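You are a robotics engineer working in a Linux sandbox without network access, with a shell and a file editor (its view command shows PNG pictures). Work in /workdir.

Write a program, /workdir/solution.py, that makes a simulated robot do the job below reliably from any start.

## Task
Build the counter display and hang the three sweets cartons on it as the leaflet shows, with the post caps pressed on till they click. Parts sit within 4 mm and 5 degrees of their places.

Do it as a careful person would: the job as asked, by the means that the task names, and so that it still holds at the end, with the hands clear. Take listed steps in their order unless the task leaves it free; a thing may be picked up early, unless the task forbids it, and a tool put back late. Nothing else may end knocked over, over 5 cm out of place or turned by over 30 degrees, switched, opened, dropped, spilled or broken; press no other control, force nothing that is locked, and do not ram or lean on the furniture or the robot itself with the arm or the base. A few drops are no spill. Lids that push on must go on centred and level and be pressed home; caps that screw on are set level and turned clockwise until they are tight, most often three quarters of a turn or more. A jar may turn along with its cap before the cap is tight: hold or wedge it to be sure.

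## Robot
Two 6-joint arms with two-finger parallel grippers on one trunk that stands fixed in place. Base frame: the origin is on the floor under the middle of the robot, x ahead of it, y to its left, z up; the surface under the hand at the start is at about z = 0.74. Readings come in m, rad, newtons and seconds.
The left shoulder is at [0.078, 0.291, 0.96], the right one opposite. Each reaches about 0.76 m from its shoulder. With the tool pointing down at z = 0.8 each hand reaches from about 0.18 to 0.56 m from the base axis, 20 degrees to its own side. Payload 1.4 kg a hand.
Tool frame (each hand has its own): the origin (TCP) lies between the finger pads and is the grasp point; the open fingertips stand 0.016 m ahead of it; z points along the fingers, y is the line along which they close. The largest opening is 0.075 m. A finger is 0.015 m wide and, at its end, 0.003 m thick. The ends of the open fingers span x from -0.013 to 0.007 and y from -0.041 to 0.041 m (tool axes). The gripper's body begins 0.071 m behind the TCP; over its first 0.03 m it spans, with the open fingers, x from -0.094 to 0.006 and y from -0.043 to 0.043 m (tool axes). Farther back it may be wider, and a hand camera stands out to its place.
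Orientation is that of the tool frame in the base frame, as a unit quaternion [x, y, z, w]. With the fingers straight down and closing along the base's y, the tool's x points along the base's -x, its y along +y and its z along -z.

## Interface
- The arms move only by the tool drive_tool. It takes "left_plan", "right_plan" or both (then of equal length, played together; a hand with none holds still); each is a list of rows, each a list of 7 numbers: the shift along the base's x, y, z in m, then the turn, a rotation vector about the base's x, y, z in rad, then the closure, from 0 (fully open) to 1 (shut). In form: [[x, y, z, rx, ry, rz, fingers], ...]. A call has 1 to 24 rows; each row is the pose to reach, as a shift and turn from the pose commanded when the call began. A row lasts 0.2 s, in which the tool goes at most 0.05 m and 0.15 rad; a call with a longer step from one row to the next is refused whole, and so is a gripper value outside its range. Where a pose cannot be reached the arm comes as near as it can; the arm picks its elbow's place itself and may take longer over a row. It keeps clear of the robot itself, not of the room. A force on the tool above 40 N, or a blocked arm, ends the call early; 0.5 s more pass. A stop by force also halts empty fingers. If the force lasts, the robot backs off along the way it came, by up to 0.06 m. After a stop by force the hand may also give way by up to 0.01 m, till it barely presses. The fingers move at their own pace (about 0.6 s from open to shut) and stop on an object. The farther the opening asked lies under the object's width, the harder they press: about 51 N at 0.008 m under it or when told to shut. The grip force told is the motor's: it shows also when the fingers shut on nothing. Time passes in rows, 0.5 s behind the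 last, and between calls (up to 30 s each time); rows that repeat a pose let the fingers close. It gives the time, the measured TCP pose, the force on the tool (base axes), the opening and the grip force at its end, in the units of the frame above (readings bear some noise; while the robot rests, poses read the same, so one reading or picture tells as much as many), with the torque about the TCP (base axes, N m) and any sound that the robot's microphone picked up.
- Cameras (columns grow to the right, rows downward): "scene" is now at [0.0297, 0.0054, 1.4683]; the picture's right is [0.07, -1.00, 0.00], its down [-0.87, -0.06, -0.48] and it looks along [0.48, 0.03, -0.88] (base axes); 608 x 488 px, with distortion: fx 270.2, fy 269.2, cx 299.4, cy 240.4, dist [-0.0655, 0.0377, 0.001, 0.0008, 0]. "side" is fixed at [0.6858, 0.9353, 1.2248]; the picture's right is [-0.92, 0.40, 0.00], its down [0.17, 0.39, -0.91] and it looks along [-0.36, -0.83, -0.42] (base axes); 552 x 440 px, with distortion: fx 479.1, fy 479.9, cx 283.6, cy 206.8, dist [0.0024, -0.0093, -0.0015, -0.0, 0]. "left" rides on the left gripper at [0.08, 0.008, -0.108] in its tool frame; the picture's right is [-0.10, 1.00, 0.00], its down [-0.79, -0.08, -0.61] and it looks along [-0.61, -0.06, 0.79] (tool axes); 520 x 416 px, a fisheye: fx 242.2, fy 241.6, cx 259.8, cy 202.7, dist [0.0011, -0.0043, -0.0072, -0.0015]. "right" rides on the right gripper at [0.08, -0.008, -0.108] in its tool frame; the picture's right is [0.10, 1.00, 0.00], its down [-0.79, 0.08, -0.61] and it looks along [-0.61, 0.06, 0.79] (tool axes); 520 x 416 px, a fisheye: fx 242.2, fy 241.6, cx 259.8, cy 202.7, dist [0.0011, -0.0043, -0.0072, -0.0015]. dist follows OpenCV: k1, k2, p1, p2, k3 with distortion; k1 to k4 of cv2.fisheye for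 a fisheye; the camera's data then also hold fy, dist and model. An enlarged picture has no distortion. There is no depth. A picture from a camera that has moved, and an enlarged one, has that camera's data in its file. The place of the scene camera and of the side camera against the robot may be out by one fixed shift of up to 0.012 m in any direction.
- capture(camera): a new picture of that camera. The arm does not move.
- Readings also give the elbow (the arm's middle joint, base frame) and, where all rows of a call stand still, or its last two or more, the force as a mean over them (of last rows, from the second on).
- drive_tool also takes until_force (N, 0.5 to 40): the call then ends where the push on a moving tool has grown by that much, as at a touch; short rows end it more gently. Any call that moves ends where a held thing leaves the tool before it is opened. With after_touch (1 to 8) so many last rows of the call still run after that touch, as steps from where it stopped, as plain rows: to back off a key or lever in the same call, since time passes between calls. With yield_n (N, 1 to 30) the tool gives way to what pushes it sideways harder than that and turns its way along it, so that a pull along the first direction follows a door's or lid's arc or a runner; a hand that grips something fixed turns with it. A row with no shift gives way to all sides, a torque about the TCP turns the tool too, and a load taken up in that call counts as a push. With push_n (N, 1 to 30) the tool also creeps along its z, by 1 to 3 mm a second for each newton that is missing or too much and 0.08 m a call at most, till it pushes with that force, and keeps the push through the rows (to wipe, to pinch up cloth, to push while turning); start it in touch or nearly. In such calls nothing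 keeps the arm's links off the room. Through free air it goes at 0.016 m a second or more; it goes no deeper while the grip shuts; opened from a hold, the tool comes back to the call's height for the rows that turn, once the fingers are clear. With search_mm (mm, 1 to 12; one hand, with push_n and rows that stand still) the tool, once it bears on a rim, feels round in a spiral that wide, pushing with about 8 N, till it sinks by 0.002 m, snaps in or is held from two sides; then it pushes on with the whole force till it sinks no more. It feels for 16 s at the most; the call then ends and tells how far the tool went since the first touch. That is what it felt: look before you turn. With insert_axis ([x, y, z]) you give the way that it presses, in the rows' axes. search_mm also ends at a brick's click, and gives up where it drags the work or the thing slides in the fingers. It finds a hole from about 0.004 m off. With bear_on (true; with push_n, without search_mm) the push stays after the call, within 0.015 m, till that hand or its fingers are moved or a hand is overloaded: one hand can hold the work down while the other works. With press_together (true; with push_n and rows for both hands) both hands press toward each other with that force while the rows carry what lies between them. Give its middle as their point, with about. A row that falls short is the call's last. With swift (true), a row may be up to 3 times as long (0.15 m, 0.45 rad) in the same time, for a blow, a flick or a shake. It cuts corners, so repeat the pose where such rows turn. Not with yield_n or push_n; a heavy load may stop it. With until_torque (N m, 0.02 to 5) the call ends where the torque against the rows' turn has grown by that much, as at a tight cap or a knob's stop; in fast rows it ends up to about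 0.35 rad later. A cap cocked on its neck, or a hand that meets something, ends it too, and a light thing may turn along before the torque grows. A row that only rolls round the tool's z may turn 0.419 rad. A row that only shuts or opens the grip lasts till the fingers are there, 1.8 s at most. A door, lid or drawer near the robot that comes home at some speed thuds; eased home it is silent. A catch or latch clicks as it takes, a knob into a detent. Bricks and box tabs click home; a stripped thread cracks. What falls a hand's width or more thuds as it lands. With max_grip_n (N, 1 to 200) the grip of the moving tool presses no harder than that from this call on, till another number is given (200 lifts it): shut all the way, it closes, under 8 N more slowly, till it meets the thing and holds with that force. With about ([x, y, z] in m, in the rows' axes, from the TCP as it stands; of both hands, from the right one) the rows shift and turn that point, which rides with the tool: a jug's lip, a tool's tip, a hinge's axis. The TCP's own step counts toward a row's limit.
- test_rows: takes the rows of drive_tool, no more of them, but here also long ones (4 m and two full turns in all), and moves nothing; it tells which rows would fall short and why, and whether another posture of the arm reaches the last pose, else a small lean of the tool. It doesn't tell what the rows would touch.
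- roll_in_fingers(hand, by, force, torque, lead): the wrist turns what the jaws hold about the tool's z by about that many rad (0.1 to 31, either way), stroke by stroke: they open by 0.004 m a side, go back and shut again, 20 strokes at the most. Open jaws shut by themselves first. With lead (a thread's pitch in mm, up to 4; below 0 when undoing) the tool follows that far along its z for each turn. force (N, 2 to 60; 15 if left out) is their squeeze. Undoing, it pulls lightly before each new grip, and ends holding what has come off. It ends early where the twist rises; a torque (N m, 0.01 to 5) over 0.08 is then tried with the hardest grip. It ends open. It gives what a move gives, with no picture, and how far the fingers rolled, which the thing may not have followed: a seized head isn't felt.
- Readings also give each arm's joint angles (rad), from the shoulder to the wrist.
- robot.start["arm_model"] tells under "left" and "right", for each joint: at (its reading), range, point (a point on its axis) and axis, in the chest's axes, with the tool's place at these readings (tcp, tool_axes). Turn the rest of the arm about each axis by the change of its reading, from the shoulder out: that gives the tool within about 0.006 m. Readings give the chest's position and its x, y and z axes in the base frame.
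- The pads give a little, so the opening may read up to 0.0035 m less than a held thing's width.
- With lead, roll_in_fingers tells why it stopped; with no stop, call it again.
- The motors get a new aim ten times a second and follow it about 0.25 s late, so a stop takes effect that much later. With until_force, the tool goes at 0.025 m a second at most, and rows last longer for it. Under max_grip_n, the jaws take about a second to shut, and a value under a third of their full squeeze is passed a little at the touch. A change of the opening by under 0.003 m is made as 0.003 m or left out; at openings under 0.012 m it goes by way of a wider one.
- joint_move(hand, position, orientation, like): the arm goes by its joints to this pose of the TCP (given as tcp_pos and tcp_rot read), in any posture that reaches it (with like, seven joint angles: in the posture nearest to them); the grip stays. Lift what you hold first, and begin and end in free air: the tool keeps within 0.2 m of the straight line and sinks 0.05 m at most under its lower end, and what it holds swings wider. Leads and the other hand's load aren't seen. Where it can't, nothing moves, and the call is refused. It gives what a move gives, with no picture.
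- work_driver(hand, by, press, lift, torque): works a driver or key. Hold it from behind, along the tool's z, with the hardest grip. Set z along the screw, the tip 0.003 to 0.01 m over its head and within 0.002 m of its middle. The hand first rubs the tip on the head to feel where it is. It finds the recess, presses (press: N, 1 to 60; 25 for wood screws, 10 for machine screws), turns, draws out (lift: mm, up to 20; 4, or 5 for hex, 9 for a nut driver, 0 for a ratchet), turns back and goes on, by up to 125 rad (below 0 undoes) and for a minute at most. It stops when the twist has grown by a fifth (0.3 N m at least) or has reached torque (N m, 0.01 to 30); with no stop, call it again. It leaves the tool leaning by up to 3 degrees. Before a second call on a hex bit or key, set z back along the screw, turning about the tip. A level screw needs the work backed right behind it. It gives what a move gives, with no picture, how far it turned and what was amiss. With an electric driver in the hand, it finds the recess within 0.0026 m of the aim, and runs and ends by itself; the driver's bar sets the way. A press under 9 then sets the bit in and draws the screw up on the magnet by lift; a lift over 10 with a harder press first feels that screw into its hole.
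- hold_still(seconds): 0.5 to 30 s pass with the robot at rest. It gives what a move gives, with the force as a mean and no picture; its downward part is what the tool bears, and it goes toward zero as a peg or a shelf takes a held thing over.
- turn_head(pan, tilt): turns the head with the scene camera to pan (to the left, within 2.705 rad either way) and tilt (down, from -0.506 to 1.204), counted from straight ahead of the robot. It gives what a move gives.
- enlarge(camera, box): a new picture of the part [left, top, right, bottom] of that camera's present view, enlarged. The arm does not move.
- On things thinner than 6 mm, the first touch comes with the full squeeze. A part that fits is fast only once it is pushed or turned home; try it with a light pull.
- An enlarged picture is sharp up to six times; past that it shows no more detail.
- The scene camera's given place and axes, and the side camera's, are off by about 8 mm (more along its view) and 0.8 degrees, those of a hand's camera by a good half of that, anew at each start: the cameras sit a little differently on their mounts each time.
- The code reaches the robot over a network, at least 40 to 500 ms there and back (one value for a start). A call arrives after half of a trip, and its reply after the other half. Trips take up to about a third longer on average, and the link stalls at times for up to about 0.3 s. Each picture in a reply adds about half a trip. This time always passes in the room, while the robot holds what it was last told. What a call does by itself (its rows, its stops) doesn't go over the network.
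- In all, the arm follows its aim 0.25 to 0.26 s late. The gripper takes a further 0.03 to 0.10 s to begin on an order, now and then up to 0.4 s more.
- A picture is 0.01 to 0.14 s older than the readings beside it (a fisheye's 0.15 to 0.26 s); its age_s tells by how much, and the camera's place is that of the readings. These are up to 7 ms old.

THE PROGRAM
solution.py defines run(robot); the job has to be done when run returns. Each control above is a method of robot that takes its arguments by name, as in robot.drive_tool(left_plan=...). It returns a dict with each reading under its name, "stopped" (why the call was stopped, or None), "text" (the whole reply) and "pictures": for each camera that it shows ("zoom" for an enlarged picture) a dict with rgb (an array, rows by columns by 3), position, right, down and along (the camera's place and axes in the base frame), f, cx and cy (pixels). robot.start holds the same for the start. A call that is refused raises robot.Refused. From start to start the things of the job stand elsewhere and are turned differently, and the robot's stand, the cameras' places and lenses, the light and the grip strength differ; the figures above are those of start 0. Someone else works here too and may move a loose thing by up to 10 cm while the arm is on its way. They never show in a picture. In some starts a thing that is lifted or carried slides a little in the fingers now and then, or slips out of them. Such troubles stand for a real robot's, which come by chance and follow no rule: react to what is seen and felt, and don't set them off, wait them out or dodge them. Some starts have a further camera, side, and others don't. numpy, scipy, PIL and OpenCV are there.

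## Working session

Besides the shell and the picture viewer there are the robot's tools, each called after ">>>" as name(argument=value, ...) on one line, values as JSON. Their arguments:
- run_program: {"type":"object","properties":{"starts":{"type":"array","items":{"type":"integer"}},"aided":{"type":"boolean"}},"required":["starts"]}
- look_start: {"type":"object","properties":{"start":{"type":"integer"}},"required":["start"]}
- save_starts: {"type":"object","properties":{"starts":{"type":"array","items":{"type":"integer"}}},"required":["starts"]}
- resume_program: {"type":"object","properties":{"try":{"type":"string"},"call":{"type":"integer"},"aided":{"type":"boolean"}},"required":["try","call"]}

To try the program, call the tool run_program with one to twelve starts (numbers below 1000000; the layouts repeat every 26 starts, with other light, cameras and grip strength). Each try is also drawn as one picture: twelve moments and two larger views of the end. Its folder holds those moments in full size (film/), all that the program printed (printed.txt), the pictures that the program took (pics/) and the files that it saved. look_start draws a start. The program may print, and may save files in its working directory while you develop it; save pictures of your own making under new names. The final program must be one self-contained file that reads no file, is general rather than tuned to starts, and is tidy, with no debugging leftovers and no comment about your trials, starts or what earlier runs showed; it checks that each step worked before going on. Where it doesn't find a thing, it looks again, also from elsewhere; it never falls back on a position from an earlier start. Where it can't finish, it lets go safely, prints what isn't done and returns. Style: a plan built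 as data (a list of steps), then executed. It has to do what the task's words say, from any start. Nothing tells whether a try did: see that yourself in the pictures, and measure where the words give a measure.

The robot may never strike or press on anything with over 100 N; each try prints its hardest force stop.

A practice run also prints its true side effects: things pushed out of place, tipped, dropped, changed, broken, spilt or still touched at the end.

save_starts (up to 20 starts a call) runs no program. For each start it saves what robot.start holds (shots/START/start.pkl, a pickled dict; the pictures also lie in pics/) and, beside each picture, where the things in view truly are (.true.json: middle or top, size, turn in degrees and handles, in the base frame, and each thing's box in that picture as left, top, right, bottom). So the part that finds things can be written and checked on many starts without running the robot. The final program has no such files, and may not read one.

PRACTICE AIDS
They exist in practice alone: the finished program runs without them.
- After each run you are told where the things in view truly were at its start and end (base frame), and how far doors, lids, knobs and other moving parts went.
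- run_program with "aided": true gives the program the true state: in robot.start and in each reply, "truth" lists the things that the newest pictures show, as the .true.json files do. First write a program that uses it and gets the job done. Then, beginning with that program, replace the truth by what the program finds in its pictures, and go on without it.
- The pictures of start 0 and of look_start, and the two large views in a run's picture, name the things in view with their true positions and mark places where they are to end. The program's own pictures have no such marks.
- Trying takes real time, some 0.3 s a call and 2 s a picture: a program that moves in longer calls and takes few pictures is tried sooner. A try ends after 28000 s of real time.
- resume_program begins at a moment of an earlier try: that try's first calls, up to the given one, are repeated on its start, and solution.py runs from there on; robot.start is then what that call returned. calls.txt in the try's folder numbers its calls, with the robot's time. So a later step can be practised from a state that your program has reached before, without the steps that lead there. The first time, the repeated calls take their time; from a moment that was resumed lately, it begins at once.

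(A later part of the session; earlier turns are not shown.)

```bash
cd /workdir; cat src/d_vision.py
```

```text
from c_planning import *  # DEV


# ---------------------------------------------------------------- pictures and edge fitting

class Picture:
    def __init__(self, data):
        self.rgb = data["rgb"]
        self.size = np.array(self.rgb.shape[1::-1])
        self.focal = np.array([data["f"], data.get("fy", data["f"])])
        self.middle = np.array([data["cx"], data["cy"]]) - 0.5
        self.model, self.dist = data.get("model"), np.array(data.get("dist", [0.0] * 5))
        axes = np.array([data["right"], data["down"], data["along"]]).T
        self.told = pose(data["position"], Rotation.from_matrix(axes).as_matrix())
        self.smooth = cv2.GaussianBlur(np.sqrt(self.rgb.astype(np.float32) + 4), (0, 0), 0.7)

    def project(self, P):
        """Pixels of points in the camera's frame."""
        k = self.dist
        if self.model == "fisheye":
            r = np.hypot(P[..., 0], P[..., 1]) + 1e-12
            t = np.minimum(np.arctan2(r, P[..., 2]), 1.3)
            xy = P[..., :2] * (t * np.polyval([*k[::-1], 1], t * t) / r)[..., None]
        else:
            xy = P[..., :2] / np.maximum(P[..., 2:], 1e-3)
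            x, y = xy[..., 0], xy[..., 1]
            r2 = np.minimum(x * x + y * y, 3)
            xy = xy * np.polyval([k[4], k[1], k[0], 1], r2)[..., None] + np.stack(
                [2 * k[2] * x * y + k[3] * (r2 + 2 * x * x), k[2] * (r2 + 2 * y * y) + 2 * k[3] * x * y], -1)
        return xy * self.focal + self.middle

    def rays(self, uv):
        K = np.array([[self.focal[0], 0, self.middle[0]], [0, self.focal[1], self.middle[1]], [0, 0, 1]])
        undistort = cv2.fisheye.undistortPoints if self.model == "fisheye" else cv2.undistortPoints
        xy = undistort(np.asarray(uv, float).reshape(-1, 1, 2), K, self.dist).reshape(-1, 2)
        return unit(np.c_[xy, np.ones(len(xy))])

    def shows(self, P, border=3):
        uv = self.project(P)
        inside = (P[..., 2] > 0.02) & (uv > border).all(-1) & (uv < self.size - 1 - border).all(-1)
        return inside & (norm(uv - self.middle, axis=-1) < 0.47 * self.size[0] - border) if self.model == "fisheye" else inside


def crowded(sight, half, centre, focal):
    """Which edge pieces run so close inside another that a picture cannot tell them apart. All is relative to the eye."""
    across, far = unit(np.cross(half, sight)), norm(sight, axis=1, keepdims=True)
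    across *= np.where(across @ centre > 0, -1, 1)[:, None]
    along = np.cross(across, sight / far)
    inward = -sight @ across.T
    beside = np.abs(sight / far @ along.T) < 1.25 * np.abs((half * along).sum(1)) / far.T
    return (beside & (np.abs(across @ across.T) > 0.97) & (inward > 1e-7) & (inward < np.maximum(1.2 * MM, 2.5 * far / focal))).any(1)


def edge_pieces(pic, camera, shapes, poses, chunk=14, most=10):
    """Short visible pieces of the shapes' edges: the shape's index, the middle and half the piece in its frame."""
    owner = np.concatenate([np.full(len(s.edges), k) for k, s in enumerate(shapes)])
    edges, radii = np.concatenate([s.edges for s in shapes]), np.concatenate([s.radii for s in shapes])
    seen, n = apply((inv(camera) @ poses)[owner], edges), 24
    P = seen[:, :1] + ((np.arange(n) + 0.5) / n)[:, None] * (seen[:, 1:] - seen[:, :1])
    inside = pic.shows(P, -20)
    length = (norm(np.gradient(pic.project(P), axis=1), axis=-1) * inside).sum(1)
    count = np.where(length < 4, 0, np.clip(length // chunk, 1, most)).astype(int)
    first, last = inside.argmax(1) / n, 1 - inside[:, ::-1].argmax(1) / n
    e = np.repeat(np.arange(len(edges)), count)
    share = ((last - first)[e] / count[e])[:, None]
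    index = (np.arange(len(e)) - np.repeat(np.cumsum(count) - count, count))[:, None]
    along = edges[e, 1] - edges[e, 0]
    middle, half = edges[e, 0] + (first[e, None] + (index + 0.5) * share) * along, 0.4 * share * along
    owner, eyes = owner[e], (inv(poses) @ camera)[:, :3, 3]
    middle += radii[e, None] * unit(np.cross(along, middle - eyes[owner]))
    P = apply(poses[owner], np.stack([middle - half, middle, middle + half], 1))
    ok = pic.shows(apply(inv(camera), P)).all(1)
    ok[ok] = ~hidden(P[ok].reshape(-1, 3), camera[:3, 3], planes_of(zip(shapes, poses))).reshape(-1, 3).any(1)
    for k in np.unique(owner[ok]):
        i = np.flatnonzero(ok & (owner == k))
        ok[i] = ~crowded(middle[i] - eyes[k], half[i], shapes[k].centre - eyes[k], pic.focal[0])
    return owner[ok], middle[ok], half[ok]


def edge_hits(pic, uv, along, reach):
    """The five clearest steps of colour across each edge piece: their offsets in pixels and their strengths."""
    across = unit(along) @ [[0, 1], [-1, 0]]
    along = along * np.minimum(1, 12 / norm(along, axis=1, keepdims=True))
    offsets = np.arange(-(n := int(min(reach.max(), 70)) + 3), n + 1)
    grid = (uv[:, None, None] + offsets[:, None] * across[:, None, None]
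            + np.linspace(-1, 1, 7)[:, None, None] * along[:, None, None]).astype(np.float32).reshape(-1, len(offsets), 2)
    colour = cv2.remap(pic.smooth, grid, None, cv2.INTER_LINEAR, borderMode=cv2.BORDER_REPLICATE).reshape(len(uv), 7, -1, 3)
    slope = colour[:, :, 2:] - colour[:, :, :-2]
    step, noise = norm(slope.mean(1), axis=-1), norm(slope.std(1), axis=-1)
    before, peak, after = step[:, :-2], step[:, 1:-1], step[:, 2:]
    offset = offsets[2:-2] + 0.5 * (after - before) / np.maximum(2 * peak - before - after, 1e-6)
    strength = (peak - 0.8 * noise[:, 1:-1] - 0.05).clip(0)
    strength = np.where((peak > before) & (peak >= after) & (np.abs(offset) < reach[:, None]), strength / (strength + 0.35), 0)
    best = np.argsort(-strength * np.exp(-0.5 * (offset / reach[:, None]) ** 2), axis=1)[:, :5]
    return np.take_along_axis(offset, best, 1), np.take_along_axis(strength, best, 1)


def guesses(J, offset, strength, prior, sigma, order, width=200):
    """Beam search over which step belongs to which edge piece; gives the likeliest changes of the unknowns."""
    x, P, score = np.zeros((1, J.shape[1])), prior[None], np.zeros(1)
    for i in order:
        gain = P @ J[i]
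        variance = gain @ J[i] + sigma[i] ** 2
        miss = offset[i] - (x @ J[i])[:, None]
        likely = np.log((strength[i] + 1e-9) * 14 / np.sqrt(variance)[:, None]) - 0.5 * miss**2 / variance[:, None]
        total = (score[:, None] + np.c_[likely, np.full(len(x), -1.0)]).ravel()
        keep = np.argsort(-total)[:width]
        keep = keep[total[keep] > total.max() - 15]
        h, c = np.divmod(keep, miss.shape[1] + 1)
        K = gain[h] / variance[h, None] * (c < miss.shape[1])[:, None]
        x = x[h] + K * miss[h, c.clip(0, miss.shape[1] - 1), None]
        P, score = P[h] - K[:, :, None] * gain[h, None], total[keep]
    return x


def refine(J, offset, strength, weight, x0, x, sigma):
    """Robust least squares from many first guesses x at once: the best, its information, each piece's match."""
    for k in (3, 2, 1.4, 1, 1, 1):
        w = strength * np.exp(-0.5 * ((offset - (x @ J.T)[..., None]) / (k * sigma[:, None])) ** 2)
        total, match = w.sum(2), w.max(2)
        trust = total / (total + 0.08) * np.sqrt(match) / (k * sigma) ** 2
        H = weight + (J.T * trust[:, None]) @ J
        x = np.linalg.solve(H, ((trust * (w * offset).sum(2) / (total + 1e-12)) @ J - weight @ x0)[..., None])[..., 0]
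    best = (np.log1p(8 * match).sum(1) - 0.5 * (((x + x0) @ weight) * (x + x0)).sum(1)).argmax()
    return x[best], H[best], match[best]


@dataclass
class Fit:
    x: np.ndarray
    information: np.ndarray
    owner: np.ndarray   # for each edge piece, the shape that it belongs to
    match: np.ndarray   # and how well the picture agrees with it

    def quality(self, k):
        match = self.match[self.owner == k]
        return match.sum() / (len(match) + 3)


def fit_edges(pics, shapes, place, prior, rounds=3, slack=0.0003):
    """Finds the unknowns x for which the edges fit the pictures. place(x) gives the cameras' and the shapes' poses."""
    n, eps, rng = len(prior), 1e-5, np.random.default_rng(0)
    weight, spread = np.linalg.inv(prior), prior
    fit = Fit(np.zeros(n), weight, np.zeros(0), np.zeros(0))
    for k in range(rounds):
        cameras, poses = (np.array(a) for a in zip(*[place(fit.x + d) for d in eps * np.eye(n + 1, n, -1)]))
        data = []
        for c, pic in enumerate(pics):
            owner, middle, half = edge_pieces(pic, cameras[0, c], shapes, poses[0])
            if not len(owner):
                continue
            T = (inv(cameras[:, c, None]) @ poses)[:, owner]
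            P = apply(T, middle[:, None])[:, :, 0]
            uv = pic.project(P)
            along = pic.project(apply(T[0], (middle + half)[:, None])[:, 0]) - uv[0]
            J = ((uv[1:] - uv[0]) * (unit(along) @ [[0, 1], [-1, 0]])).sum(2).T / eps
            sigma = np.hypot(0.5, slack * pic.focal[0] / norm(P[0], axis=1))
            reach = 3 * np.sqrt(((J @ spread) * J).sum(1) + sigma**2) + 1.5
            data.append((J, *edge_hits(pic, uv[0], along, reach), sigma, owner))
        if not data:
            break
        J, offset, strength, sigma, owner = (np.concatenate(d) for d in zip(*data))
        starts = [np.zeros((1, n))]
        for _ in range(3 if k == 0 else 0):
            good = rng.permutation(np.flatnonzero(strength.max(1) > 0.3))
            rank = np.array([(owner[good[:i]] == owner[g]).sum() for i, g in enumerate(good)])
            starts.append(guesses(J, offset, strength, prior, 2 * sigma, good[np.argsort(rank, kind="stable")[:80]])[::12])
        change, information, match = refine(J, offset, strength, weight, fit.x, np.vstack(starts), sigma)
        fit = Fit(fit.x + change, information, owner, match)
        spread = 30 * np.linalg.inv(information) + prior * (0.02 if k == 0 else 0.002)
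    return fit


# ---------------------------------------------------------------- calibration

class Calibration:
    """Learns from the hand camera how an arm's readings differ from its true pose.

    Unknowns: the shoulder's place (6), joint offsets (6), the camera's seat (6), the joints' sag per N m (6).
    """

    def __init__(self, arm, told_mount):
        self.arm, self.told_base, self.told_mount = arm, arm.base, told_mount
        self.x = np.r_[np.zeros(18), np.array([0, 0.03, 0.1, 0.25, 0.4, 0]) * DEG]
        self.cov = np.diag(np.r_[sigmas(9, 0.8), 0.015, 0.015, 0.015, 0.04, 0.03, 0.04, sigmas(4, 0.4),
                                 np.array([0.001, 0.03, 0.08, 0.15, 0.2, 0.001]) * DEG] ** 2)
        self.learn(np.zeros(24))

    def learn(self, change):
        self.x = self.x + change
        self.arm.base = self.told_base @ twist(self.x[:6])
        self.arm.offset = self.bend(np.array([0, 0.6, 1.3, 0.8, np.pi / 2, 0]))

    @property
    def mount(self):
        return twist(self.x[12:18]) @ self.told_mount

    def bend(self, read):
        return self.x[6:12] + self.x[18:] * gravity_load(self.arm.side, read)

    def true_joints(self, read):
        return read + self.bend(read)

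    def read_joints(self, q):
        return q - self.bend(q - self.arm.offset)

    def tool(self, read):
        return self.arm.frames(self.true_joints(read))[-1]

    def expect(self, read):
        """The camera's pose at these readings, how it changes with the unknowns, and the scatter beyond them."""
        x = self.x + 1e-5 * np.eye(31, 24, -1)
        q = read + 1e-5 * np.eye(31, 6, -25) + x[:, 6:12] + x[:, 18:] * gravity_load(self.arm.side, read)
        C = self.told_base @ twist(x[:, :6]) @ links(self.arm.side, q)[-1] @ twist(x[:, 12:18]) @ self.told_mount
        J = untwist(inv(C[0]) @ C[1:]).T / 1e-5
        return C[0], J[:, :24], J[:, 24:] @ J[:, 24:].T * 0.0015**2 + np.diag(sigmas(0.4, 0.06) ** 2)

    def update(self, J, scatter, prior, found, cov):
        """Takes in a camera pose that was fitted under this prior."""
        information = (np.linalg.inv(cov) - np.linalg.inv(prior)) / 3
        pull = np.linalg.solve(cov, found) / 3
        soften = np.linalg.inv(np.eye(6) + information @ scatter)
        self.cov = np.linalg.inv(np.linalg.inv(self.cov) + J.T @ soften @ information @ J)
        self.learn(self.cov @ J.T @ soften @ pull)
```

```bash
cd /workdir; cat src/e_finding.py
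```

```text
from d_vision import *  # DEV


# ---------------------------------------------------------------- finding loose things

# How much a pixel has a colour, from its log ratios red/green and blue/green and its log brightness, all against the mat's.
COLOURS = {
    "red": lambda r, b, light: ramp(r, 0.65, 0.85) * ramp(b, -0.75, -0.55),
    "pink": lambda r, b, light: ramp(r, 0.22, 0.34) * ramp(r, 1.1, 0.85) * ramp(b, -0.08, 0.02),
    "yellow": lambda r, b, light: ramp(-b, 0.45, 0.6) * ramp(-b / r.clip(0.1), 2.05, 2.45),
    "blue": lambda r, b, light: ramp(b - r, 0.12, 0.22) * ramp(light, -1.1, -0.9),
    "black": lambda r, b, light: np.max([ramp(light, -0.3, -0.7) * ramp(np.abs(r), 0.25, 0.15) * ramp(b, -0.3, -0.15),
                                         ramp(light, -1, -1.3) * ramp(r, 0.65, 0.5),
                                         0.5 * ramp(b, 0.015, 0.035) * ramp(np.abs(r - 0.04), 0.06, 0.04)], axis=0),
    "white": lambda r, b, light: ramp(light, 0.05, 0.2) * ramp(np.hypot(r, b), 0.2, 0.1),
}


def on_foot(P, margin=0.0):
    return (np.abs(P[..., :2]) < FOOT.corners[:, :2].max(0) + margin).all(-1)


def colour_tells(part, P):
    """Whether a part at P stands out by its colour. Bare metal mirrors what is round it, and the foot is black."""
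    return part.colour in COLOURS and not (part.colour == "black" and on_foot(P, -0.01))


def find_foot(pic):
    """The kit's rough pose, from the one dark rectangle of the foot's size that has lighter mat all round."""
    x, y = np.meshgrid(np.arange(150, 850, 5), np.arange(-550, 550, 5), indexing="ij")
    uv = pic.project(apply(inv(pic.told), np.stack([x, y, np.full_like(x, MAT_Z + 5)], -1) * MM)).astype(np.float32)
    light = np.log(cv2.remap(pic.smooth, uv, None, cv2.INTER_LINEAR, borderMode=cv2.BORDER_REPLICATE)[..., 1])
    found = []
    for yaw in range(-20, 21, 4):
        u, v = rot(Z, -yaw * DEG)[:2, :2] @ np.mgrid[-150:151:5, -210:211:5].reshape(2, -1)
        beyond = np.maximum(np.abs(u) - 65, np.abs(v) - 150).reshape(61, 85)
        inner, outer = (-20 < beyond) & (beyond < 0), (0 < beyond) & (beyond < 20)
        contrast = cv2.filter2D(light, -1, outer / outer.sum() - inner / inner.sum())
        found.append((contrast.max(), x.flat[contrast.argmax()], y.flat[contrast.argmax()], yaw))
    _, x, y, yaw = max(found)
    return at(x, y, MAT_Z) @ turn(Z, yaw)


def sharp_slopes(picture):
    """How the colours change across and down a picture, without the soft slopes of shadows."""
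    fine = picture - cv2.GaussianBlur(picture, (0, 0), 3)
    return [cv2.Sobel(fine, -1, *order) / 4 for order in ((1, 0), (0, 1))]


class View:
    """A picture with its camera's true pose, the arms' bodies at that time, and its colours against the mat's."""

    def __init__(self, pic, camera, arms, mat):
        self.pic, self.camera, self.eye, self.arms = pic, camera, camera[:3, 3], arms
        level = np.log(cv2.GaussianBlur(pic.rgb.astype(np.float32), (0, 0), 0.9) * 100 / mat + 3) - np.log(103)
        self.colours = level[..., 0] - level[..., 1], level[..., 2] - level[..., 1], level[..., 1]

    def mask(self, colour):
        return COLOURS[colour](*self.colours).astype(np.float32)

    def sample(self, image, P):
        u, v = self.pic.project(apply(inv(self.camera), P)).round().clip(0, self.pic.size - 1).astype(int).T
        return image[v, u]

    def clear(self, P, bodies):
        """Which points are in the picture with nothing before them."""
        return self.pic.shows(apply(inv(self.camera), P)) & ~hidden(P, self.eye, planes_of(bodies + self.arms))

    def ground(self, uv, z):
        rays = self.pic.rays(uv) @ self.camera[:3, :3].T
        return self.eye + rays * (z - self.eye[2]) / np.minimum(rays[:, 2:], -0.05)

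    def floor(self, uv, foot=True):
        """Where the rays of pixels come just above the mat, or above the foot if that counts as floor."""
        high = self.ground(uv, 0.014)
        return np.where(foot & on_foot(high, -3 * MM)[:, None], high, self.ground(uv, 0.003))

    def covered(self, P, bodies, margin=1.5 * MM):
        return hidden(P, self.eye, planes_of(bodies), -margin) | hidden(P, self.eye, planes_of(self.arms), -8 * MM)

    def plain(self, uv, bodies):
        """Which pixels look at floor on or by the mat where no known body, nor the mat's border, makes edges."""
        P, low, high = self.floor(uv), *np.array([MAT_X, MAT_Y]).T * MM
        beyond = np.maximum(low - P[:, :2], P[:, :2] - high).max(1)
        plain = (beyond < 0.06) & (np.abs(beyond + 4 * MM) > 12 * MM) & self.pic.shows(apply(inv(self.camera), P))
        plain[plain] = ~self.covered(P[plain], bodies, 3 * MM)
        return plain

    def grain(self, P):
        """The width of two pixels at these points."""
        return 2 * norm(P - self.eye, axis=1) / self.pic.focal[0]

    def colour_spots(self, part, bodies):
        """The patches of the part's colour that no known body explains: how well their size fits, and their middles."""
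        mask = self.mask(part.colour)[::2, ::2] > 0.6
        if not mask.any():
            return []
        P = self.floor(np.argwhere(mask)[:, ::-1] * 2, part.colour != "black")
        rim = 5 * MM if part.colour == "black" else 0       # leaves out the strips of shadow
        low, high = np.array([TABLE_X, TABLE_Y]).T * MM
        keep = ((P[:, :2] > low) & (P[:, :2] < high)).all(1) & self.pic.shows(apply(inv(self.camera), P))
        keep &= cv2.distanceTransform(mask.astype(np.uint8), cv2.DIST_L2, 3)[mask] * self.grain(P) > rim
        keep[keep] = ~self.covered(P[keep], bodies)
        mask[mask] = keep
        _, _, stats, middles = cv2.connectedComponentsWithStats(cv2.morphologyEx(mask.astype(np.uint8), cv2.MORPH_OPEN, np.ones((2, 2))))
        if len(middles) < 2:
            return []
        size = np.sort(np.ptp(part.shape.corners, axis=0))
        P = self.ground(2 * middles[1:], size[0] / 2)
        share = stats[1:, 4] * self.grain(P) ** 2 / np.prod(size[1:] - 1.5 * rim)
        return [(min(s, 1 / s), p) for s, p in zip(share, P) if 0.12 < s < 5]

    def edge_spots(self, part, bodies):
        """The clusters of crossing edges that no known body explains: how well their amount fits, and their middles."""
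        across, down = (slope.mean(2) for slope in sharp_slopes(self.pic.smooth))
        edges = cv2.Canny(np.int16(100 * across), np.int16(100 * down), 20, 40, L2gradient=True) > 0
        if edges.any():
            edges[edges] = self.plain(np.argwhere(edges)[:, ::-1], bodies)
        if not edges.any():
            return []
        P, heading, found = self.floor(np.argwhere(edges)[:, ::-1]), np.exp(2j * np.arctan2(down, across)[edges]), []
        near = (norm(P[::8, None] - P, axis=2) < 0.9 * part.shape.radius) * self.grain(P).clip(0, 3 * MM) / 2
        share = (near.sum(1) - np.abs(near @ heading)) / part.shape.radius / 3
        for k in np.argsort(-share)[:(share > 0.15).sum()]:
            middle = np.average(P, 0, near[k])
            if not colour_tells(part, middle) and all(norm(middle - other) > part.shape.radius for _, other in found):
                found.append((np.tanh(share[k]), middle))
        return found

    def aimed(self, middle, radius, n):
        """A small straight view of a place: the projection into it, its points at that distance, and their pixels."""
        along = unit(middle - self.eye)
        right = unit(np.cross(self.camera[:3, 1], along))
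        frame, distance = pose(self.eye, np.array([right, np.cross(along, right), along]).T), norm(middle - self.eye)
        focal = n / 2 * distance / radius
        v, u = (np.mgrid[:n, :n].reshape(2, -1) - (n - 1) / 2) / focal
        P = apply(frame, np.c_[u, v, np.ones(n * n)] * distance)
        uv = self.pic.project(apply(inv(self.camera), P)).astype(np.float32).reshape(n, n, 2)
        return np.array([[focal, 0, (n - 1) / 2], [0, focal, (n - 1) / 2], [0, 0, 1]]) @ inv(frame)[:3], P, uv

    def patch(self, part, middle, bodies, n=56):
        """The projection into a small view of a place, and how each pixel's colour speaks for the part being there."""
        projection, P, uv = self.aimed(middle, 1.7 * part.shape.radius, n)
        vote = 2 * cv2.remap(self.mask(part.colour), uv, None, cv2.INTER_LINEAR).ravel() - 1
        floor = self.floor(uv, part.colour != "black")
        front = np.where(P[:, 2:] > floor[:, 2:], P, floor)
        valid = self.pic.shows(apply(inv(self.camera), P)) & ~self.covered(front, bodies) & ~((vote > -0.4) & self.covered(floor, bodies))
        return projection, (vote * valid).reshape(n, n)


def mat_colour(pic, camera, bodies):
    P = np.stack(np.meshgrid(np.linspace(*MAT_X, 14)[1:-1], np.linspace(*MAT_Y, 30)[1:-1], 1), -1).reshape(-1, 3) * MM
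    P = P[pic.shows(apply(inv(camera), P)) & ~hidden(P, camera[:3, 3], planes_of(bodies))]
    u, v = pic.project(apply(inv(camera), P)).round().astype(int).T
    return np.median(pic.rgb[v, u], axis=0) if len(P) >= 15 else None


@functools.cache
def stable_turns(shape):
    """The turns that lay a shape on each face that it can rest on."""
    hull, turns, done = ConvexHull(shape.corners), [], []
    middle = shape.points.mean(0)
    for plane in hull.equations:
        foot = middle - (plane @ np.append(middle, 1)) * plane[:3]
        if (hull.equations @ np.append(foot, 1)).max() < 1e-6 and all(plane[:3] @ d < 0.999 for d in done):
            done.append(plane[:3])
            turns.append(Rotation.align_vectors([-Z], [plane[:3]])[0].as_matrix())
    return np.array(turns)


def outlines(shape, M, size):
    """Masks of the shape as each of the projections M draws it."""
    masks = np.zeros((len(M), *size), np.uint8)
    for hull in shape.hulls:
        corners = np.swapaxes(M[..., :3] @ hull.T + M[..., 3:], 1, 2)
        for mask, uv in zip(masks, np.ascontiguousarray(16 * corners[..., :2] / corners[..., 2:], np.int32)):
            cv2.fillConvexPoly(mask, cv2.convexHull(uv), 1, cv2.LINE_8, 4)
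    return masks


def unrest(shape, xy, R, level):
    """How much higher, as a share of its size, a shape lies when turned by R than when level: it would fall back."""
    return apply(dropped(shape, xy, R) - dropped(shape, xy, level), shape.centre)[:, 2].clip(0) / shape.radius


class ColourMap:
    """The patches of a part's colour round a spot, in several views."""

    def __init__(self, shape, middle, patches):
        self.shape, self.middle, self.patches = shape, middle, patches

    def votes(self, T):
        """For each pose, how much of the colour its outline takes in, less what it covers wrongly."""
        total = sum((outlines(self.shape, projection @ T, vote.shape) * vote).sum((1, 2)) for projection, vote in self.patches)
        return total / (1 + sum(vote.clip(0).sum() for _, vote in self.patches))

    def vote(self, T):
        return self.votes(T[None])[0]

    def poses(self):
        """The resting poses whose outlines fit best, a few for each face, with their votes."""
        shape, rng, found = self.shape, np.random.default_rng(4), []
        for face in stable_turns(shape):
            x = np.r_[self.middle[:2], 0, 0, 0] + rng.normal(size=(120, 5)) * [0.3 * shape.radius, 0.3 * shape.radius, 10, 0, 0]
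            for k, spread in enumerate((1, 0.7, 0.45, 0.3, 0.2, 0)):
                level = rot(Z, x[:, 2]) @ face
                R = Rotation.from_rotvec(x[:, 3:] @ np.eye(2, 3)).as_matrix() @ level
                T = dropped(shape, x[:, :2], R)
                votes = self.votes(T) - 0.12 * norm(x[:, 3:], axis=1) - unrest(shape, x[:, :2], R, level)
                order = np.argsort(-votes)
                if k == 2 and found and votes.max() < max(v for v, _ in found) - 0.25:
                    break
                best = order[np.unique((x[order, 2] % (2 * np.pi) // (np.pi / 4)).astype(int), return_index=True)[1]]
                best = best[np.argsort(-votes[best])][:(8, 6, 4, 4, 4, 4)[k]]
                result = list(zip(votes[best], T[best]))
                noise = rng.normal(size=(60, 5)) * [0.15 * shape.radius, 0.15 * shape.radius, 0.3, 0.3, 0.3] * spread
                noise[::2, 3:] = 0
                x = np.vstack([x[best], np.resize(x[best], (60, 5)) + noise])
            found += result
        return sorted(found, key=lambda f: -f[0])


class EdgeMap:
    """The unexplained edges round a spot in one view, for twelve headings."""
    SIZE, SHIFT = 160, 28

    def __init__(self, shape, middle, view, bodies):
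        self.shape, self.middle, self.view, self.planes = shape, middle, view, planes_of(bodies)
        self.projection, _, uv = view.aimed(middle, 2.4 * shape.radius, self.SIZE)
        across, down = sharp_slopes(cv2.remap(view.pic.smooth, uv, None, cv2.INTER_LINEAR, borderMode=cv2.BORDER_REPLICATE))
        steps = [norm(down * np.cos(a) - across * np.sin(a), axis=2) for a in np.arange(12) * np.pi / 12]
        steps = [(step - 1.5 * steps[k - 6] - 0.08).clip(0) for k, step in enumerate(steps)]
        support = np.array([cv2.blur(cv2.dilate(step / (step + 0.25), np.ones((3, 3))), (3, 3)) for step in steps])
        support = np.where(view.plain(uv.reshape(-1, 2), bodies).reshape(uv.shape[:2]), support, support.clip(0, 0.25))
        self.shifted = sliding_window_view(np.pad(support, [(0, 0)] + [(self.SHIFT,) * 2] * 2), (2 * self.SHIFT + 1,) * 2, (1, 2))

    def pixels(self, T, points):
        seen = apply(self.projection @ T, points)
        return seen[..., :2] / seen[..., 2:]

    def votes(self, T):
        """How much of the shape's edges is borne out at pose T, and at each shift from there. Edges all one way count less."""
        _, centres, halves = edge_pieces(self.view.pic, self.view.camera, [self.shape], T[None])
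        uv = self.pixels(T, centres)
        along = (self.pixels(T, centres + halves) - uv) @ [1, 1j]
        support = self.shifted[((np.angle(along) * 12 / np.pi).round().astype(int) % 12, *uv.round().clip(0, self.SIZE - 1).astype(int).T[::-1])]
        total, *bias = np.tensordot(np.abs(along) * [np.ones(len(uv)), np.cos(2 * np.angle(along)), np.sin(2 * np.angle(along))], support, 1)
        return (total - 0.4 * np.hypot(*bias)) / (0.85 * np.abs(along).sum() + 20)

    def vote(self, T):
        return self.votes(T)[self.SHIFT, self.SHIFT]

    def poses(self):
        """The resting poses whose edges fit best, with their votes."""
        shape, eye, found = self.shape, self.view.eye, []
        R = (rot(Z, np.arange(0, 360, 8) * DEG)[:, None] @ stable_turns(shape)).reshape(-1, 3, 3)
        for T in dropped(shape, np.tile(self.middle[:2], (len(R), 1)), R):
            votes = self.votes(T)
            if votes.max() > 0.2:
                uv = self.pixels(T, shape.centre) + np.unravel_index(votes.argmax(), votes.shape)[::-1] - self.SHIFT
                ray = np.linalg.solve(self.projection[:, :3], [*uv, 1])
                for _ in range(2):
                    T = dropped(shape, (eye + ray * (apply(T, shape.centre) - eye)[2] / ray[2])[None, :2], T[:3, :3])[0]
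                found += [(votes.max(), T)] * int(gap(shape, T[None], self.planes)[0] > -4 * MM)
        return sorted(found, key=lambda f: -f[0])


def fit_part(part, T, views, bodies, spread):
    """Fits the part's edges, starting from pose T, with this spread in the kit's axes. Gives the pose and its match."""
    bodies = bodies + views[-1].arms
    shapes, poses = [part.shape] + [shape.bare() for shape, _ in bodies], [place for _, place in bodies]
    centre = pose(apply(T, part.shape.centre))

    def place(x):
        return [v.camera for v in views], np.array([centre @ twist(x) @ inv(centre) @ T] + poses)

    fit = fit_edges([v.pic for v in views], shapes, place, np.diag(spread**2), slack=0.0005)
    return place(fit.x)[1][0], fit.quality(0)


def levelled(shape, R):
    """The turn nearest to R in which the shape rests on a face."""
    downs = -stable_turns(shape)[:, 2] @ R.T
    return Rotation.align_vectors([-Z], [downs[downs[:, 2].argmin()]])[0].as_matrix() @ R


def best_views(views, middle, merit):
    """Up to three views of a spot from different places, those with most merit and detail."""
    views = [v for v in views if v.pic.shows(apply(inv(v.camera), middle[None]))[0]]
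    views.sort(key=lambda v: -merit(v) * np.sqrt(v.pic.focal[0] / norm(v.eye - middle)))
    return [v for k, v in enumerate(views) if all(norm(v.eye - other.eye) > 0.03 for other in views[:k])][:3]


def confirm(part, T, views, bodies):
    """How well the pictures agree with the part being at about pose T (nan if they don't show it), and its pose there."""
    P = apply(T, part.shape.points)
    shown = {v: v.clear(P, bodies) for v in views}
    views = best_views([v for v in views if shown[v].mean() > 0.25], P.mean(0), lambda v: shown[v].sum())
    if not views:
        return np.nan, T
    T, match = fit_part(part, T, views, bodies, sigmas(2.5, 2))
    tint = 1
    if part.colour in ("red", "yellow", "pink"):
        tint = np.concatenate([v.sample(v.mask(part.colour), apply(T, part.shape.points[shown[v]])) for v in views]).mean()
    DEBUG.append((1, match, tint, 0, T, views))  # DEV
    return (match - 0.15) * ramp(tint, 0, 0.4), T


def identify(part, middle, views, bodies):
    """How well the pictures agree with the part lying at a spot, and its pose there."""
    shape, by_colour, starts = part.shape, colour_tells(part, middle), []
    patch = functools.cache(lambda view: view.patch(part, middle, bodies))
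    cloud = middle + np.mgrid[-2:3, -2:3, 0:2].reshape(3, -1).T * shape.radius / 3
    views = best_views(views, middle, lambda view: patch(view)[1].clip(0).sum() if by_colour else view.clear(cloud, bodies).sum() ** 2)
    if not views:
        return 0, None
    clues = ColourMap(shape, middle, [patch(view) for view in views]) if by_colour else EdgeMap(shape, middle, views[0], bodies)
    poses = clues.poses()
    for vote, T in poses:
        if vote > max(0.2, poses[0][0] - 0.3) and len(starts) < 10 and not any(same_pose(part, T, other, 0.006, 0.4) for other in starts):
            starts.append(T)

    def judge(T, loose):
        T, match = fit_part(part, T, views, bodies, sigmas(2, 6) if loose else sigmas((3, 3, 0.5), (0.7, 0.7, 6)))
        vote = clues.vote(T)
        level = levelled(shape, T[:3, :3])
        wobble = unrest(shape, apply(T, shape.centre)[None, :2], T[:3, :3], level)[0]
        tilted = norm(level[2] - T[2, :3]) * shape.radius > 2.5 * MM
        same_face = part.pose is not None and max((T @ same)[2, :3] @ part.pose[2, :3] for same in SAME[part.kind]) > 0.8
        odds = ((0.9 if tilted else 0.75) if loose else 1) * (1.25 if same_face else 1) * max(1 - 2 * wobble, 0.5)
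        DEBUG.append((odds * match * np.sqrt(max(vote, 0)), match, vote, (wobble, 0.9 if loose else 1), T, views))  # DEV
        return odds * match**2 * np.sqrt(max(vote, 0)), match * vote, T

    starts += [] if part.pose is None else [part.pose]
    flat = [judge(dropped(shape, apply(T, shape.centre)[None, :2], levelled(shape, T[:3, :3]))[0], False) for T in starts]
    tilted = sorted((judge(T, True) for T in starts), key=lambda f: -f[0])
    return max([(0, 0, None), *flat, *tilted, *(judge(T, True) for *_, T in tilted[:2])], key=lambda f: f[0])[1:]


DEBUG = []  # DEV


def search(part, views, bodies):
    """How well the pictures agree with the likeliest pose of a part that may lie anywhere, and that pose."""
    spots = [s for v in views for s in v.colour_spots(part, bodies)] if part.colour in COLOURS else []
    spots += [s for v in views for s in v.edge_spots(part, bodies)] if part.colour in ("metal", "black") else []
    spots.sort(key=lambda s: -s[0])
    spots = [p for k, (_, p) in enumerate(spots) if all(norm(p - q) > 0.6 * part.shape.radius for _, q in spots[:k])]
    best = (0, None)
    for middle in spots[:8]:
        best = max(best, identify(part, middle, views, bodies), key=lambda f: f[0])
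        if best[0] > 0.3:
            break
    return best
```

```bash
cd /workdir; sed -n 1,420p src/c_planning.py
```

```text
from b_shapes import *  # DEV


# ---------------------------------------------------------------- grasps

@dataclass
class Grasps:
    """Ways to hold a part, as parallel arrays."""
    tool: np.ndarray    # the tool's pose in the part's frame
    width: np.ndarray
    force: np.ndarray
    cost: np.ndarray
    hand: np.ndarray    # index into HANDS

    def __getitem__(self, i):
        return Grasps(*(a[i] for a in vars(self).values()))

    def __len__(self):
        return len(self.cost)

    def some(self, count, rng):
        """At most count of them: half are the cheapest, the others are drawn by lot."""
        order = np.argsort(self.cost)
        rng.shuffle(order[count // 2:])
        return self[order[:count]]

    def also(self, other):
        return Grasps(*(np.concatenate(pair) for pair in zip(vars(self).values(), vars(other).values())))

    @property
    def skew(self):
        """The angle between the pads and the faces of the part that they hold."""
        return np.arccos(np.abs(self.tool[..., :3, 1]).max(-1).clip(0, 1))

    def plus(self, cost):
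        """Those that have a finite further cost, with that added."""
        return replace(self, cost=self.cost + cost)[np.isfinite(self.cost + cost)]


def pinches(point, axis, width, force, cost=0.0, depth=8, step=15, tilt=0):
    """Grasps that close along axis with the pads' middle at point, from all sides and either way round."""
    first = np.roll(axis, 1)
    frames = [rot(axis, a * DEG) @ np.array([np.cross(s * axis, first), s * axis, first]).T
              for a in range(0, 360, step) for s in (1, -1)]
    return [(at(*point) @ turn(Y, tilt) @ pose(R=R) @ at(-1, 0, -depth), width * MM, force, cost) for R in frames]


def panel_pinches(height):
    rows = [p for y in (0, 30, -30, 60, -60) for p in pinches((0, y, height - 14), X, 6, 50, abs(y) / 100)]
    if height < 75:
        for y, tilt in itertools.product((0, 30, -30), (0, 7, -7, 14, -14)):
            width = height * np.cos(tilt * DEG) + 6 * abs(np.sin(tilt * DEG))
            rows += [p for p in pinches((0, y, height / 2), Z, width, 25, abs(y) / 60 + abs(tilt) / 20, depth=2, tilt=tilt)
                     if abs(p[0][1, 2]) < 0.55]
    else:
        for y, lean, half in itertools.product((35, -35), range(-90, 91, 10), (0, 180)):
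            R = rot(Z, half * DEG) @ rot(Y, -lean * DEG) @ DOWN
            edge = ((-3 if half else 3, y, 77.8), (-7, 0, -13)) if lean > 0 else ((0, y, 77.8), (5 if lean else -1, 0, -16))
            rows.append((at(*edge[0], R=R) @ at(*edge[1]), 49 * MM, 50, abs(lean - 80) / 60))
    return rows


def hook_pinches():
    """By the peg or by the top, best so that the fingers do not hide the hook's plate from the hand's camera."""
    rows = [(at(z=-30) @ turn(X, roll) @ T, *rest) for x in (-22, -29, -36) for roll in (0, 30, -30, 60, -60, 90)
            for T, *rest in pinches((x, 0, -0.5), Y, 4, 50, -(x + 22) / 20, depth=7, step=10 if roll else 5) if T[0, 2] > -0.4]
    rows += pinches((0, 0, -5), X, 13.4, 50, 0.8, step=10)
    marks = np.array([(-6.7, y, z) for y in (10, -10) for z in (4, -10, -25, -40)]) * MM
    return [(T, width, force, cost + 3 * hidden(apply(inv(T), marks), HAND_EYE, planes_of(hand_bodies(np.eye(4), width)[1:]), -MM).mean())
            for T, width, force, cost in rows]


PINCHES = {
    "post": lambda: [p for z in range(25, 230, 20) for axis, width in ((Y, 24), (X, 20))
                     for p in pinches((0, 0, z), axis, width, 50, abs(z - 125) / 100, depth=5)],
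    "plain": lambda: panel_pinches(70),
    "notched": lambda: panel_pinches(85),
    "sign": lambda: panel_pinches(50),
    "hook": hook_pinches,
    "cap": lambda: [p for z in (7.5, 9.5, 11) for axis, width in ((Y, 29), (X, 25))
                    for p in pinches((0, 0, z), axis, width, 30, z / 15 - 0.5, depth=10, step=10)],
    "carton": lambda: [p for z in (22, 38) for x in (0, 8, -8) for p in pinches((x, 0, z), Y, 52, 12, abs(x) / 30, depth=6, step=10)]
    + [p for p in pinches((0, 0, 36), X, 34, 12, 0.5, depth=6, step=10)]
    + [p for p in pinches((0, 0, 90), X, 3, 15, 1.0, depth=8) if p[0][2, 2] < -0.7],
}


# Blocks (mm) within the parts that the fingers can close on: the axes to close along, the skew (degrees) and force they bear.
BLOCKS = {
    "post": [((span(10), span(12), (50, 200)), (0, 1), 15, 50)],
    "plain": [((span(3), span(80), (0, 70)), (0, 2, 2), 15, 30)],
    "notched": [((span(3), span(110), (0, 75)), (0,), 10, 50), *[((span(3), span(24.5, y), (77, 85)), (1,), 8, 50) for y in (35, -35)]],
    "sign": [((span(3), span(80), (0, 50)), (0, 2, 2), 15, 30)],
    "hook": [(((-6.7, -3.7), span(10), (-40, 0)), (0, 1), 15, 30), ((span(6.7), span(10), (-17, 4)), (0, 1), 25, 30),
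             (((-50, -10), span(2), span(2, -30)), (1, 2), 45, 50)],
    "cap": [((span(12.5), span(14.5), (0, 15)), (0, 1, 0, 1, 2), 40, 20)],
    "carton": [((span(17), span(26), (0, 52)), (0, 1, 1), 28, 12), ((span(1.5), span(24), (68, 96)), (0,), 15, 15)],
}


def random_grasps(kind, rng, n):
    """Grasps anywhere on the part's blocks and from any side, also askew."""
    blocks = [(np.array(size).T * MM, np.eye(3)[k], skew, force) for size, axes, skew, force in BLOCKS[kind] for k in axes]
    pick = rng.integers(len(blocks), size=n)
    size, axis, skew, force = (np.array(a)[pick] for a in zip(*blocks))
    skew = skew * DEG * rng.random(n)
    extent = size[:, 1] - size[:, 0]
    shift = (extent - 6 * MM).clip(0) * rng.uniform(-0.5, 0.5, (n, 3)) * (1 - axis)
    y = rng.choice([-1, 1], (n, 1)) * unit(axis + np.tan(skew)[:, None] * unit(np.cross(axis, rng.normal(size=(n, 3)))))
    z = unit(np.cross(y, rng.normal(size=(n, 3))))
    tool = pose(size.mean(1) + shift, np.stack([np.cross(y, z), y, z], -1)) @ pose(rng.uniform([-3, 0, -12], [1, 0, -5], (n, 3)) * MM)
    width = np.minimum((np.abs(y) * extent).sum(1), (extent * axis).sum(1) / np.cos(skew) + 0.015 * np.tan(skew))
    cost = 2 + 5 * skew + norm(size.mean(1) + shift - SHAPES[kind].centre, axis=1) / SHAPES[kind].radius
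    return Grasps(tool, width, force, cost, rng.integers(2, size=n))[width < OPEN - 4 * MM]


def hand_gap(T, width, planes):
    return np.min([gap(shape, poses, planes) for shape, poses in hand_bodies(T, width)], axis=0)


def lowest(bodies):
    """The height of the lowest point of shapes at their poses."""
    return np.min([(T[..., 2, :3] @ shape.corners.T).min(-1) + T[..., 2, 3] - shape.pad for shape, T in bodies], axis=0)


def fitting(kind, grasps):
    """Those grasps in which nothing but the pads touches the part."""
    return grasps[hand_gap(grasps.tool, grasps.width + 4 * MM, SHAPES[kind].planes) > 0.5 * MM]


def all_grasps(kind):
    tool, width, force, cost = (np.array(a * 2) for a in zip(*PINCHES[kind]()))
    return fitting(kind, Grasps(tool, width, force, cost, np.arange(len(cost)) // (len(cost) // 2)))


def fingertip_presses(point):
    """Tool poses with the lowest corner of the shut fingertips on a point (mm), the steepest being the cheapest."""
    lean, heading, roll = (a.ravel() for a in np.meshgrid(range(0, 61, 10), range(0, 360, 20), range(0, 360, 45)))
    R = rot(Z, heading * DEG) @ rot(Y, lean * DEG) @ rot(Z, roll * DEG) @ DOWN
    tips = np.array(rect((-5, 7), span(3), 16)) * MM
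    weight = np.exp(-R[:, 2] @ tips.T / MM)
    tool = at(*point) @ pose(R=R) @ pose(-weight @ tips / weight.sum(1, keepdims=True))
    fit = R[:, 2, 0] < np.sin(35 * DEG)
    tool, cost = np.tile(tool[fit], (2, 1, 1)), np.tile(lean[fit] / 30, 2)
    return Grasps(tool, np.zeros(len(cost)), np.zeros(len(cost)), cost, np.arange(len(cost)) // fit.sum())


def opening(width):
    return np.clip(width + 0.013, 0.016, OPEN)


# ---------------------------------------------------------------- parts and their seats

@dataclass
class Seat:
    """A place where a part stays by itself, with the way out of it as shifts (mm) from there."""
    name: str
    pose: np.ndarray
    way: tuple
    cost: float = 0.0
    mates: tuple = ()   # the seats of the parts that make this one
    mouth: float = 0    # how far (mm) above the seat the part first meets a rim that it has to pass

    def poses(self):
        leaning = self.pose @ HOOK_LEAN if self.way == HOOK_WAY else self.pose
        return [self.pose] + [at(*shift) @ leaning for shift in self.way]


@dataclass(eq=False)
class Part:
    name: str
    kind: str
    pose: np.ndarray
    seat: Seat = None
    colour: str = None
    clicked: bool = False

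    @property
    def shape(self):
        return SHAPES[self.kind]

    @property
    def middle(self):
        return apply(self.pose, self.shape.centre)

    def lay(self, T, seat=None):
        self.pose, self.seat = T, seat or resting(T)

    def lose(self):
        self.pose = self.seat = None


def up(*heights):
    return tuple((0, 0, z) for z in heights)


# A hook goes on with its top leaning toward the board, so that its lip is sure to pass behind.
HOOK_WAY, HOOK_LEAN = ((0, 0, 26), (-12, 0, 32)), at(0.2, 0, -17) @ turn(Y, 2) @ at(z=17)
PEG_WAY = ((0, 0, 7), (-12, 0, 7), (-22, 0, 12), (-42, 0, 12))
SEAT_LIST = [
    Seat("mat", at(), ()),
    *[Seat(f"holder {i}", at(x, y, 0), up(50), mouth=30) for i, (x, y) in enumerate(HOLDERS)],
    *[Seat(f"rack {kind}", at(x, RACK_Y, 0), up(37), mouth=17) for kind, x in RACKS.items()],
    *[Seat(f"rail {i}", at(0, y, RAIL_TOP), HOOK_WAY, mouth=17) for i, y in enumerate(RAIL_Y)],
    *[Seat(f"socket {i}", at(POST_X, s * POST_Y, 10), up(50), mates=("mat",), mouth=35) for i, s in enumerate((1, -1))],
    *[Seat(f"grooves {kind}", at(POST_X, 0, z), up(POST_TOP + 12 - z), mates=("socket 0", "socket 1"), mouth=POST_TOP - z)
      for kind, z in (("plain", 45), ("notched", 115), ("sign", 200))],
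    *[Seat(f"notch {i}", at(POST_X, y, 192), HOOK_WAY, mates=("grooves notched",), mouth=17) for i, y in enumerate(NOTCHES)],
    *[Seat(f"top {i}", at(POST_X, s * POST_Y, POST_TOP - 8), up(20), mates=(f"socket {i}",), mouth=8) for i, s in enumerate((1, -1))],
    *[Seat(f"peg {i}", at(POST_X - 37, y, 76), PEG_WAY, mates=(f"notch {i}",)) for i, y in enumerate(NOTCHES)],
]
SEATS = {seat.name: seat for seat in SEAT_LIST}


def resting(T, cost=0.0):
    return Seat("table", T, up(35), cost)


def dropped(shape, xy, R):
    """Poses with the shape's middle over xy, lowered until it touches the table, the mat or what is fixed on it."""
    T = pose(np.c_[xy, np.zeros(len(xy))], R) @ pose(-shape.centre)
    P = apply(T, np.vstack([shape.corners, shape.points[::3]]))
    floor = np.full(P.shape[:2], TABLE_Z * MM)
    for hull in MAT.hulls + STANDS.hulls + FOOT.hulls:
        low, high = hull.min(0), hull.max(0)
        if (xy.min(0) - shape.radius < high[:2]).all() and (xy.max(0) + shape.radius > low[:2]).all():
            floor = np.maximum(floor, np.where(((P[..., :2] > low[:2]) & (P[..., :2] < high[:2])).all(-1), high[2], -1))
    T[:, 2, 3] += (floor - P[..., 2]).max(1)
    return T


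def half_turn(axis, z=0):
    return at(z=z) @ turn(axis, 180) @ at(z=-z)


SAME = {kind: [np.eye(4), half_turn(Z)] for kind in SHAPES}
SAME["hook"] = [np.eye(4)]
SAME["post"] += [half_turn(X, 125), half_turn(Y, 125)]
SET_DOWN = {"cap": [at(), at(z=12.5) @ turn(Y, 90) @ at(z=-7.5), at(z=14.5) @ turn(X, 90) @ at(z=-7.5)],
            "carton": [at(), at(z=17) @ turn(Y, 90) @ at(z=-40)]}
TAKES = {"foot": ("mat",), "post": ("holder", "socket"), "hook": ("rail", "notch"), "cap": ("top",), "carton": ("peg",),
         **{kind: (f"rack {kind}", f"grooves {kind}") for kind in RACKS}}
LANE = Shape(solid(box((-250, 0), span(50), (-60, 150))), spacing=1000)


def same_pose(part, A, B, shift, angle):
    """Whether two poses put the part, or the part turned so that it looks the same, in one place."""
    centre = pose(part.shape.centre)
    steps = np.array([step_between(A @ same @ centre, B @ centre) for same in SAME[part.kind]])
    return ((norm(steps[:, :3], axis=1) < shift) & (norm(steps[:, 3:], axis=1) < angle)).any()


def variants(kind, seat):
    """The seat for each way round that the part may sit in it. A panel may be let go a little above its end."""
    drops = (0, 14, 24) if seat.name.startswith("grooves") else (0,)
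    return [replace(seat, pose=at(z=d) @ seat.pose @ same, way=tuple((x, y, z - d) for x, y, z in seat.way), cost=seat.cost + d / 20, mouth=seat.mouth - d)
            for d in drops for same in SAME[kind]]


# ---------------------------------------------------------------- what an arm can do

class Arm:
    """An arm's true kinematics in the kit frame, as far as the pictures have shown them."""

    def __init__(self, name, kit):
        self.name, self.side = name, 1 if name == "left" else -1
        self.shoulder = pose([0.06, 0.3 * self.side, 0.96])
        self.base = inv(kit) @ self.shoulder
        self.offset = np.zeros(6)

    def solve(self, T):
        return joints_for(self.side, inv(self.base) @ T)

    def frames(self, q):
        return [self.base @ F for F in links(self.side, q)]

    def slack(self, q):
        """How far joint angles stay from their limits and from the straight elbow."""
        read = q - self.offset
        room = np.minimum(read - JOINT_LOW, JOINT_HIGH - read)
        room[..., 2] = np.minimum((np.minimum(q, read)[..., 2] - FORE_ANGLE - 0.1) / 2, 2.6 - read[..., 2])
        return room.min(-1)

    def bodies(self, q, width):
        F = self.frames(q)
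        return list(zip(LIMBS, F)) + hand_bodies(F[-1], width)

    def gap(self, q, width, planes, load=None):
        """Clearance at each posture q; load: a held shape and its pose in the tool's frame."""
        bodies = self.bodies(q, width)[1:]
        if load:
            bodies.append((load[0], bodies[3][1] @ load[1]))
        with_shoulder = np.concatenate([planes, planes_of([(LIMBS[0], self.base)])])
        told = self.shoulder @ np.array(links(self.side, q - self.offset))
        return np.min([gap(shape, T, with_shoulder if k > 1 else planes) for k, (shape, T) in enumerate(bodies)]
                      + [gap(shape, T, GUARD.planes) for shape, T in [(LIMBS[3], told[3]), *hand_bodies(told[-1], width)]], axis=0)


# ---------------------------------------------------------------- choosing grasps

REGRASP = 3.0
LEAST_SLACK = 0.03
BACK_SHIFTS = [rot(Y, a * DEG) @ (-Z * d * MM) for a, d in ((0, 45), (35, 45), (-35, 45), (0, 75), (70, 45), (0, 30), (-70, 45))]


def poses_of(seats):
    return np.array([seat.pose for seat in seats]).reshape(-1, 4, 4)


def hopeful(costs, count):
    """The indices of the lowest finite costs."""
    return np.argsort(costs)[:min(np.isfinite(costs).sum(), count)]


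@dataclass
class Leg:
    """What to do with a held part: put it into a seat, or hold it out in the air for the other hand's grasp."""
    cost: float
    grasp: Grasps
    seat: Seat
    taker: Grasps = None
    final: bool = False


class World:
    """The arms, the parts and the furniture."""

    def __init__(self, kit):
        self.parts = []
        self.rng = np.random.default_rng(0)
        self.seed = 0           # plans drawn with one seed agree with each other
        self.failures = []      # hands and tool poses with which something went wrong
        self.grasps = {kind: all_grasps(kind) for kind in PINCHES}
        self.place(kit)

    def place(self, kit):
        """Sets the kit frame's pose in the robot's base frame."""
        self.kit = kit
        self.arms = [Arm(name, kit) for name in HANDS]

    def lots(self, draw=0):
        return np.random.default_rng([self.seed, draw])

    def furniture(self):
        return [(shape, np.eye(4)) for shape in (TABLE, MAT, STANDS, ROOM)] + [(TRUNK, inv(self.kit))]

    def standing(self, without=()):
        """All bodies but the table and the mat."""
        return self.bodies(without)[2:]

    def bodies(self, without=()):
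        return self.furniture() + [(p.shape, p.pose) for p in self.parts if p not in without and p.pose is not None]

    def loose(self):
        return [p for p in self.parts if p.seat and p.seat.name == "table"]

    def in_seat(self, name):
        return next((p for p in self.parts if p.seat and p.seat.name == name), None)

    def mates(self, seat):
        return [part for name in seat.mates if (part := self.in_seat(name))]

    def as_built(self, seat):
        """The seat, moved along with the parts that make it."""
        mates = self.mates(seat)
        if not mates:
            return seat
        ideal, real = (np.vstack([apply(T(p), p.shape.corners) for p in mates]) for T in (lambda p: p.seat.pose, lambda p: p.pose))
        R = Rotation.align_vectors(real - real.mean(0), ideal - ideal.mean(0))[0].as_matrix()
        return replace(seat, pose=pose(real.mean(0) - R @ ideal.mean(0), R) @ seat.pose)

    def sits_well(self, part):
        return same_pose(part, self.as_built(part.seat).pose, part.pose, 3.5 * MM, 4.5 * DEG)

    def planes(self, hand, without=()):
        """What this hand has to keep clear of, with the other arm parked."""
        return planes_of(self.bodies(without) + self.arms[1 - hand].bodies(PARKED, OPEN))

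    def misgiving(self, place, grasps):
        """A cost for each grasp that would bring a hand to about where it has failed before."""
        cost = np.zeros(len(grasps))
        for hand, T in self.failures if len(grasps) else ():
            cost += 1.2 * (grasps.hand == hand) * np.exp(-norm(step_between(T, place @ grasps.tool) / sigmas(30, 20), axis=1) ** 2)
        return cost

    def reach(self, part, seat, grasps, without=()):
        """The cost of each grasp at a seat (inf if it cannot be had), and the shift by which the open hand backs off."""
        cost, back = np.full(len(grasps), np.inf), np.zeros((len(grasps), 3))
        stops = seat.poses()
        way = np.concatenate([seat.pose[None]] + [straight(a, b, 0.03) for a, b in zip(stops, stops[1:])])
        others = planes_of((p.shape, p.pose) for p in self.loose() if p is not part and p not in without)
        if gap(part.shape, way[-1:], others).min() < 0:
            return cost, back
        for hand, arm in enumerate(self.arms):
            i = np.flatnonzero(grasps.hand == hand)
            q = arm.solve(way @ grasps.tool[i, None])
            slack = np.where(np.abs(np.diff(q, axis=1)).max((1, 2)) < 0.7, arm.slack(q).min(1), -1)
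            i, q, slack = (a[slack > LEAST_SLACK] for a in (i, q, slack))
            if not len(i):
                continue
            planes = self.planes(hand, (part, *without))
            clear = arm.gap(q[:, 0], opening(grasps.width[i]), planes)
            i, q, slack, clear = (a[clear > 0] for a in (i, q, slack, clear))
            if not len(i):
                continue
            further = arm.gap(q.reshape(-1, 6), np.repeat(grasps.width[i], len(way)), planes).reshape(len(i), -1)
            clear = np.minimum(clear, further.min(1))
            i, slack, clear = (a[clear > 0] for a in (i, slack, clear))
            ease, back[i] = self.back_off(arm, part.shape, seat.pose, grasps[i], planes)
            cost[i] = ease + 0.05 / slack + 3 * MM / (clear + 1.5 * MM)
        return cost + self.misgiving(seat.pose, grasps), back

    @staticmethod
    def back_off(arm, shape, place, grasps, planes):
        """The best straight way for the open hand away from a part: its cost, and the shift in the tool's frame."""
        cost, back = np.full(len(grasps), np.inf), np.zeros((len(grasps), 3))
        own = planes_of([(shape, place)])
        for k, shift in enumerate(BACK_SHIFTS):
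            i = np.flatnonzero(cost > 0.5 + 0.1 * k)
            if not len(i):
```

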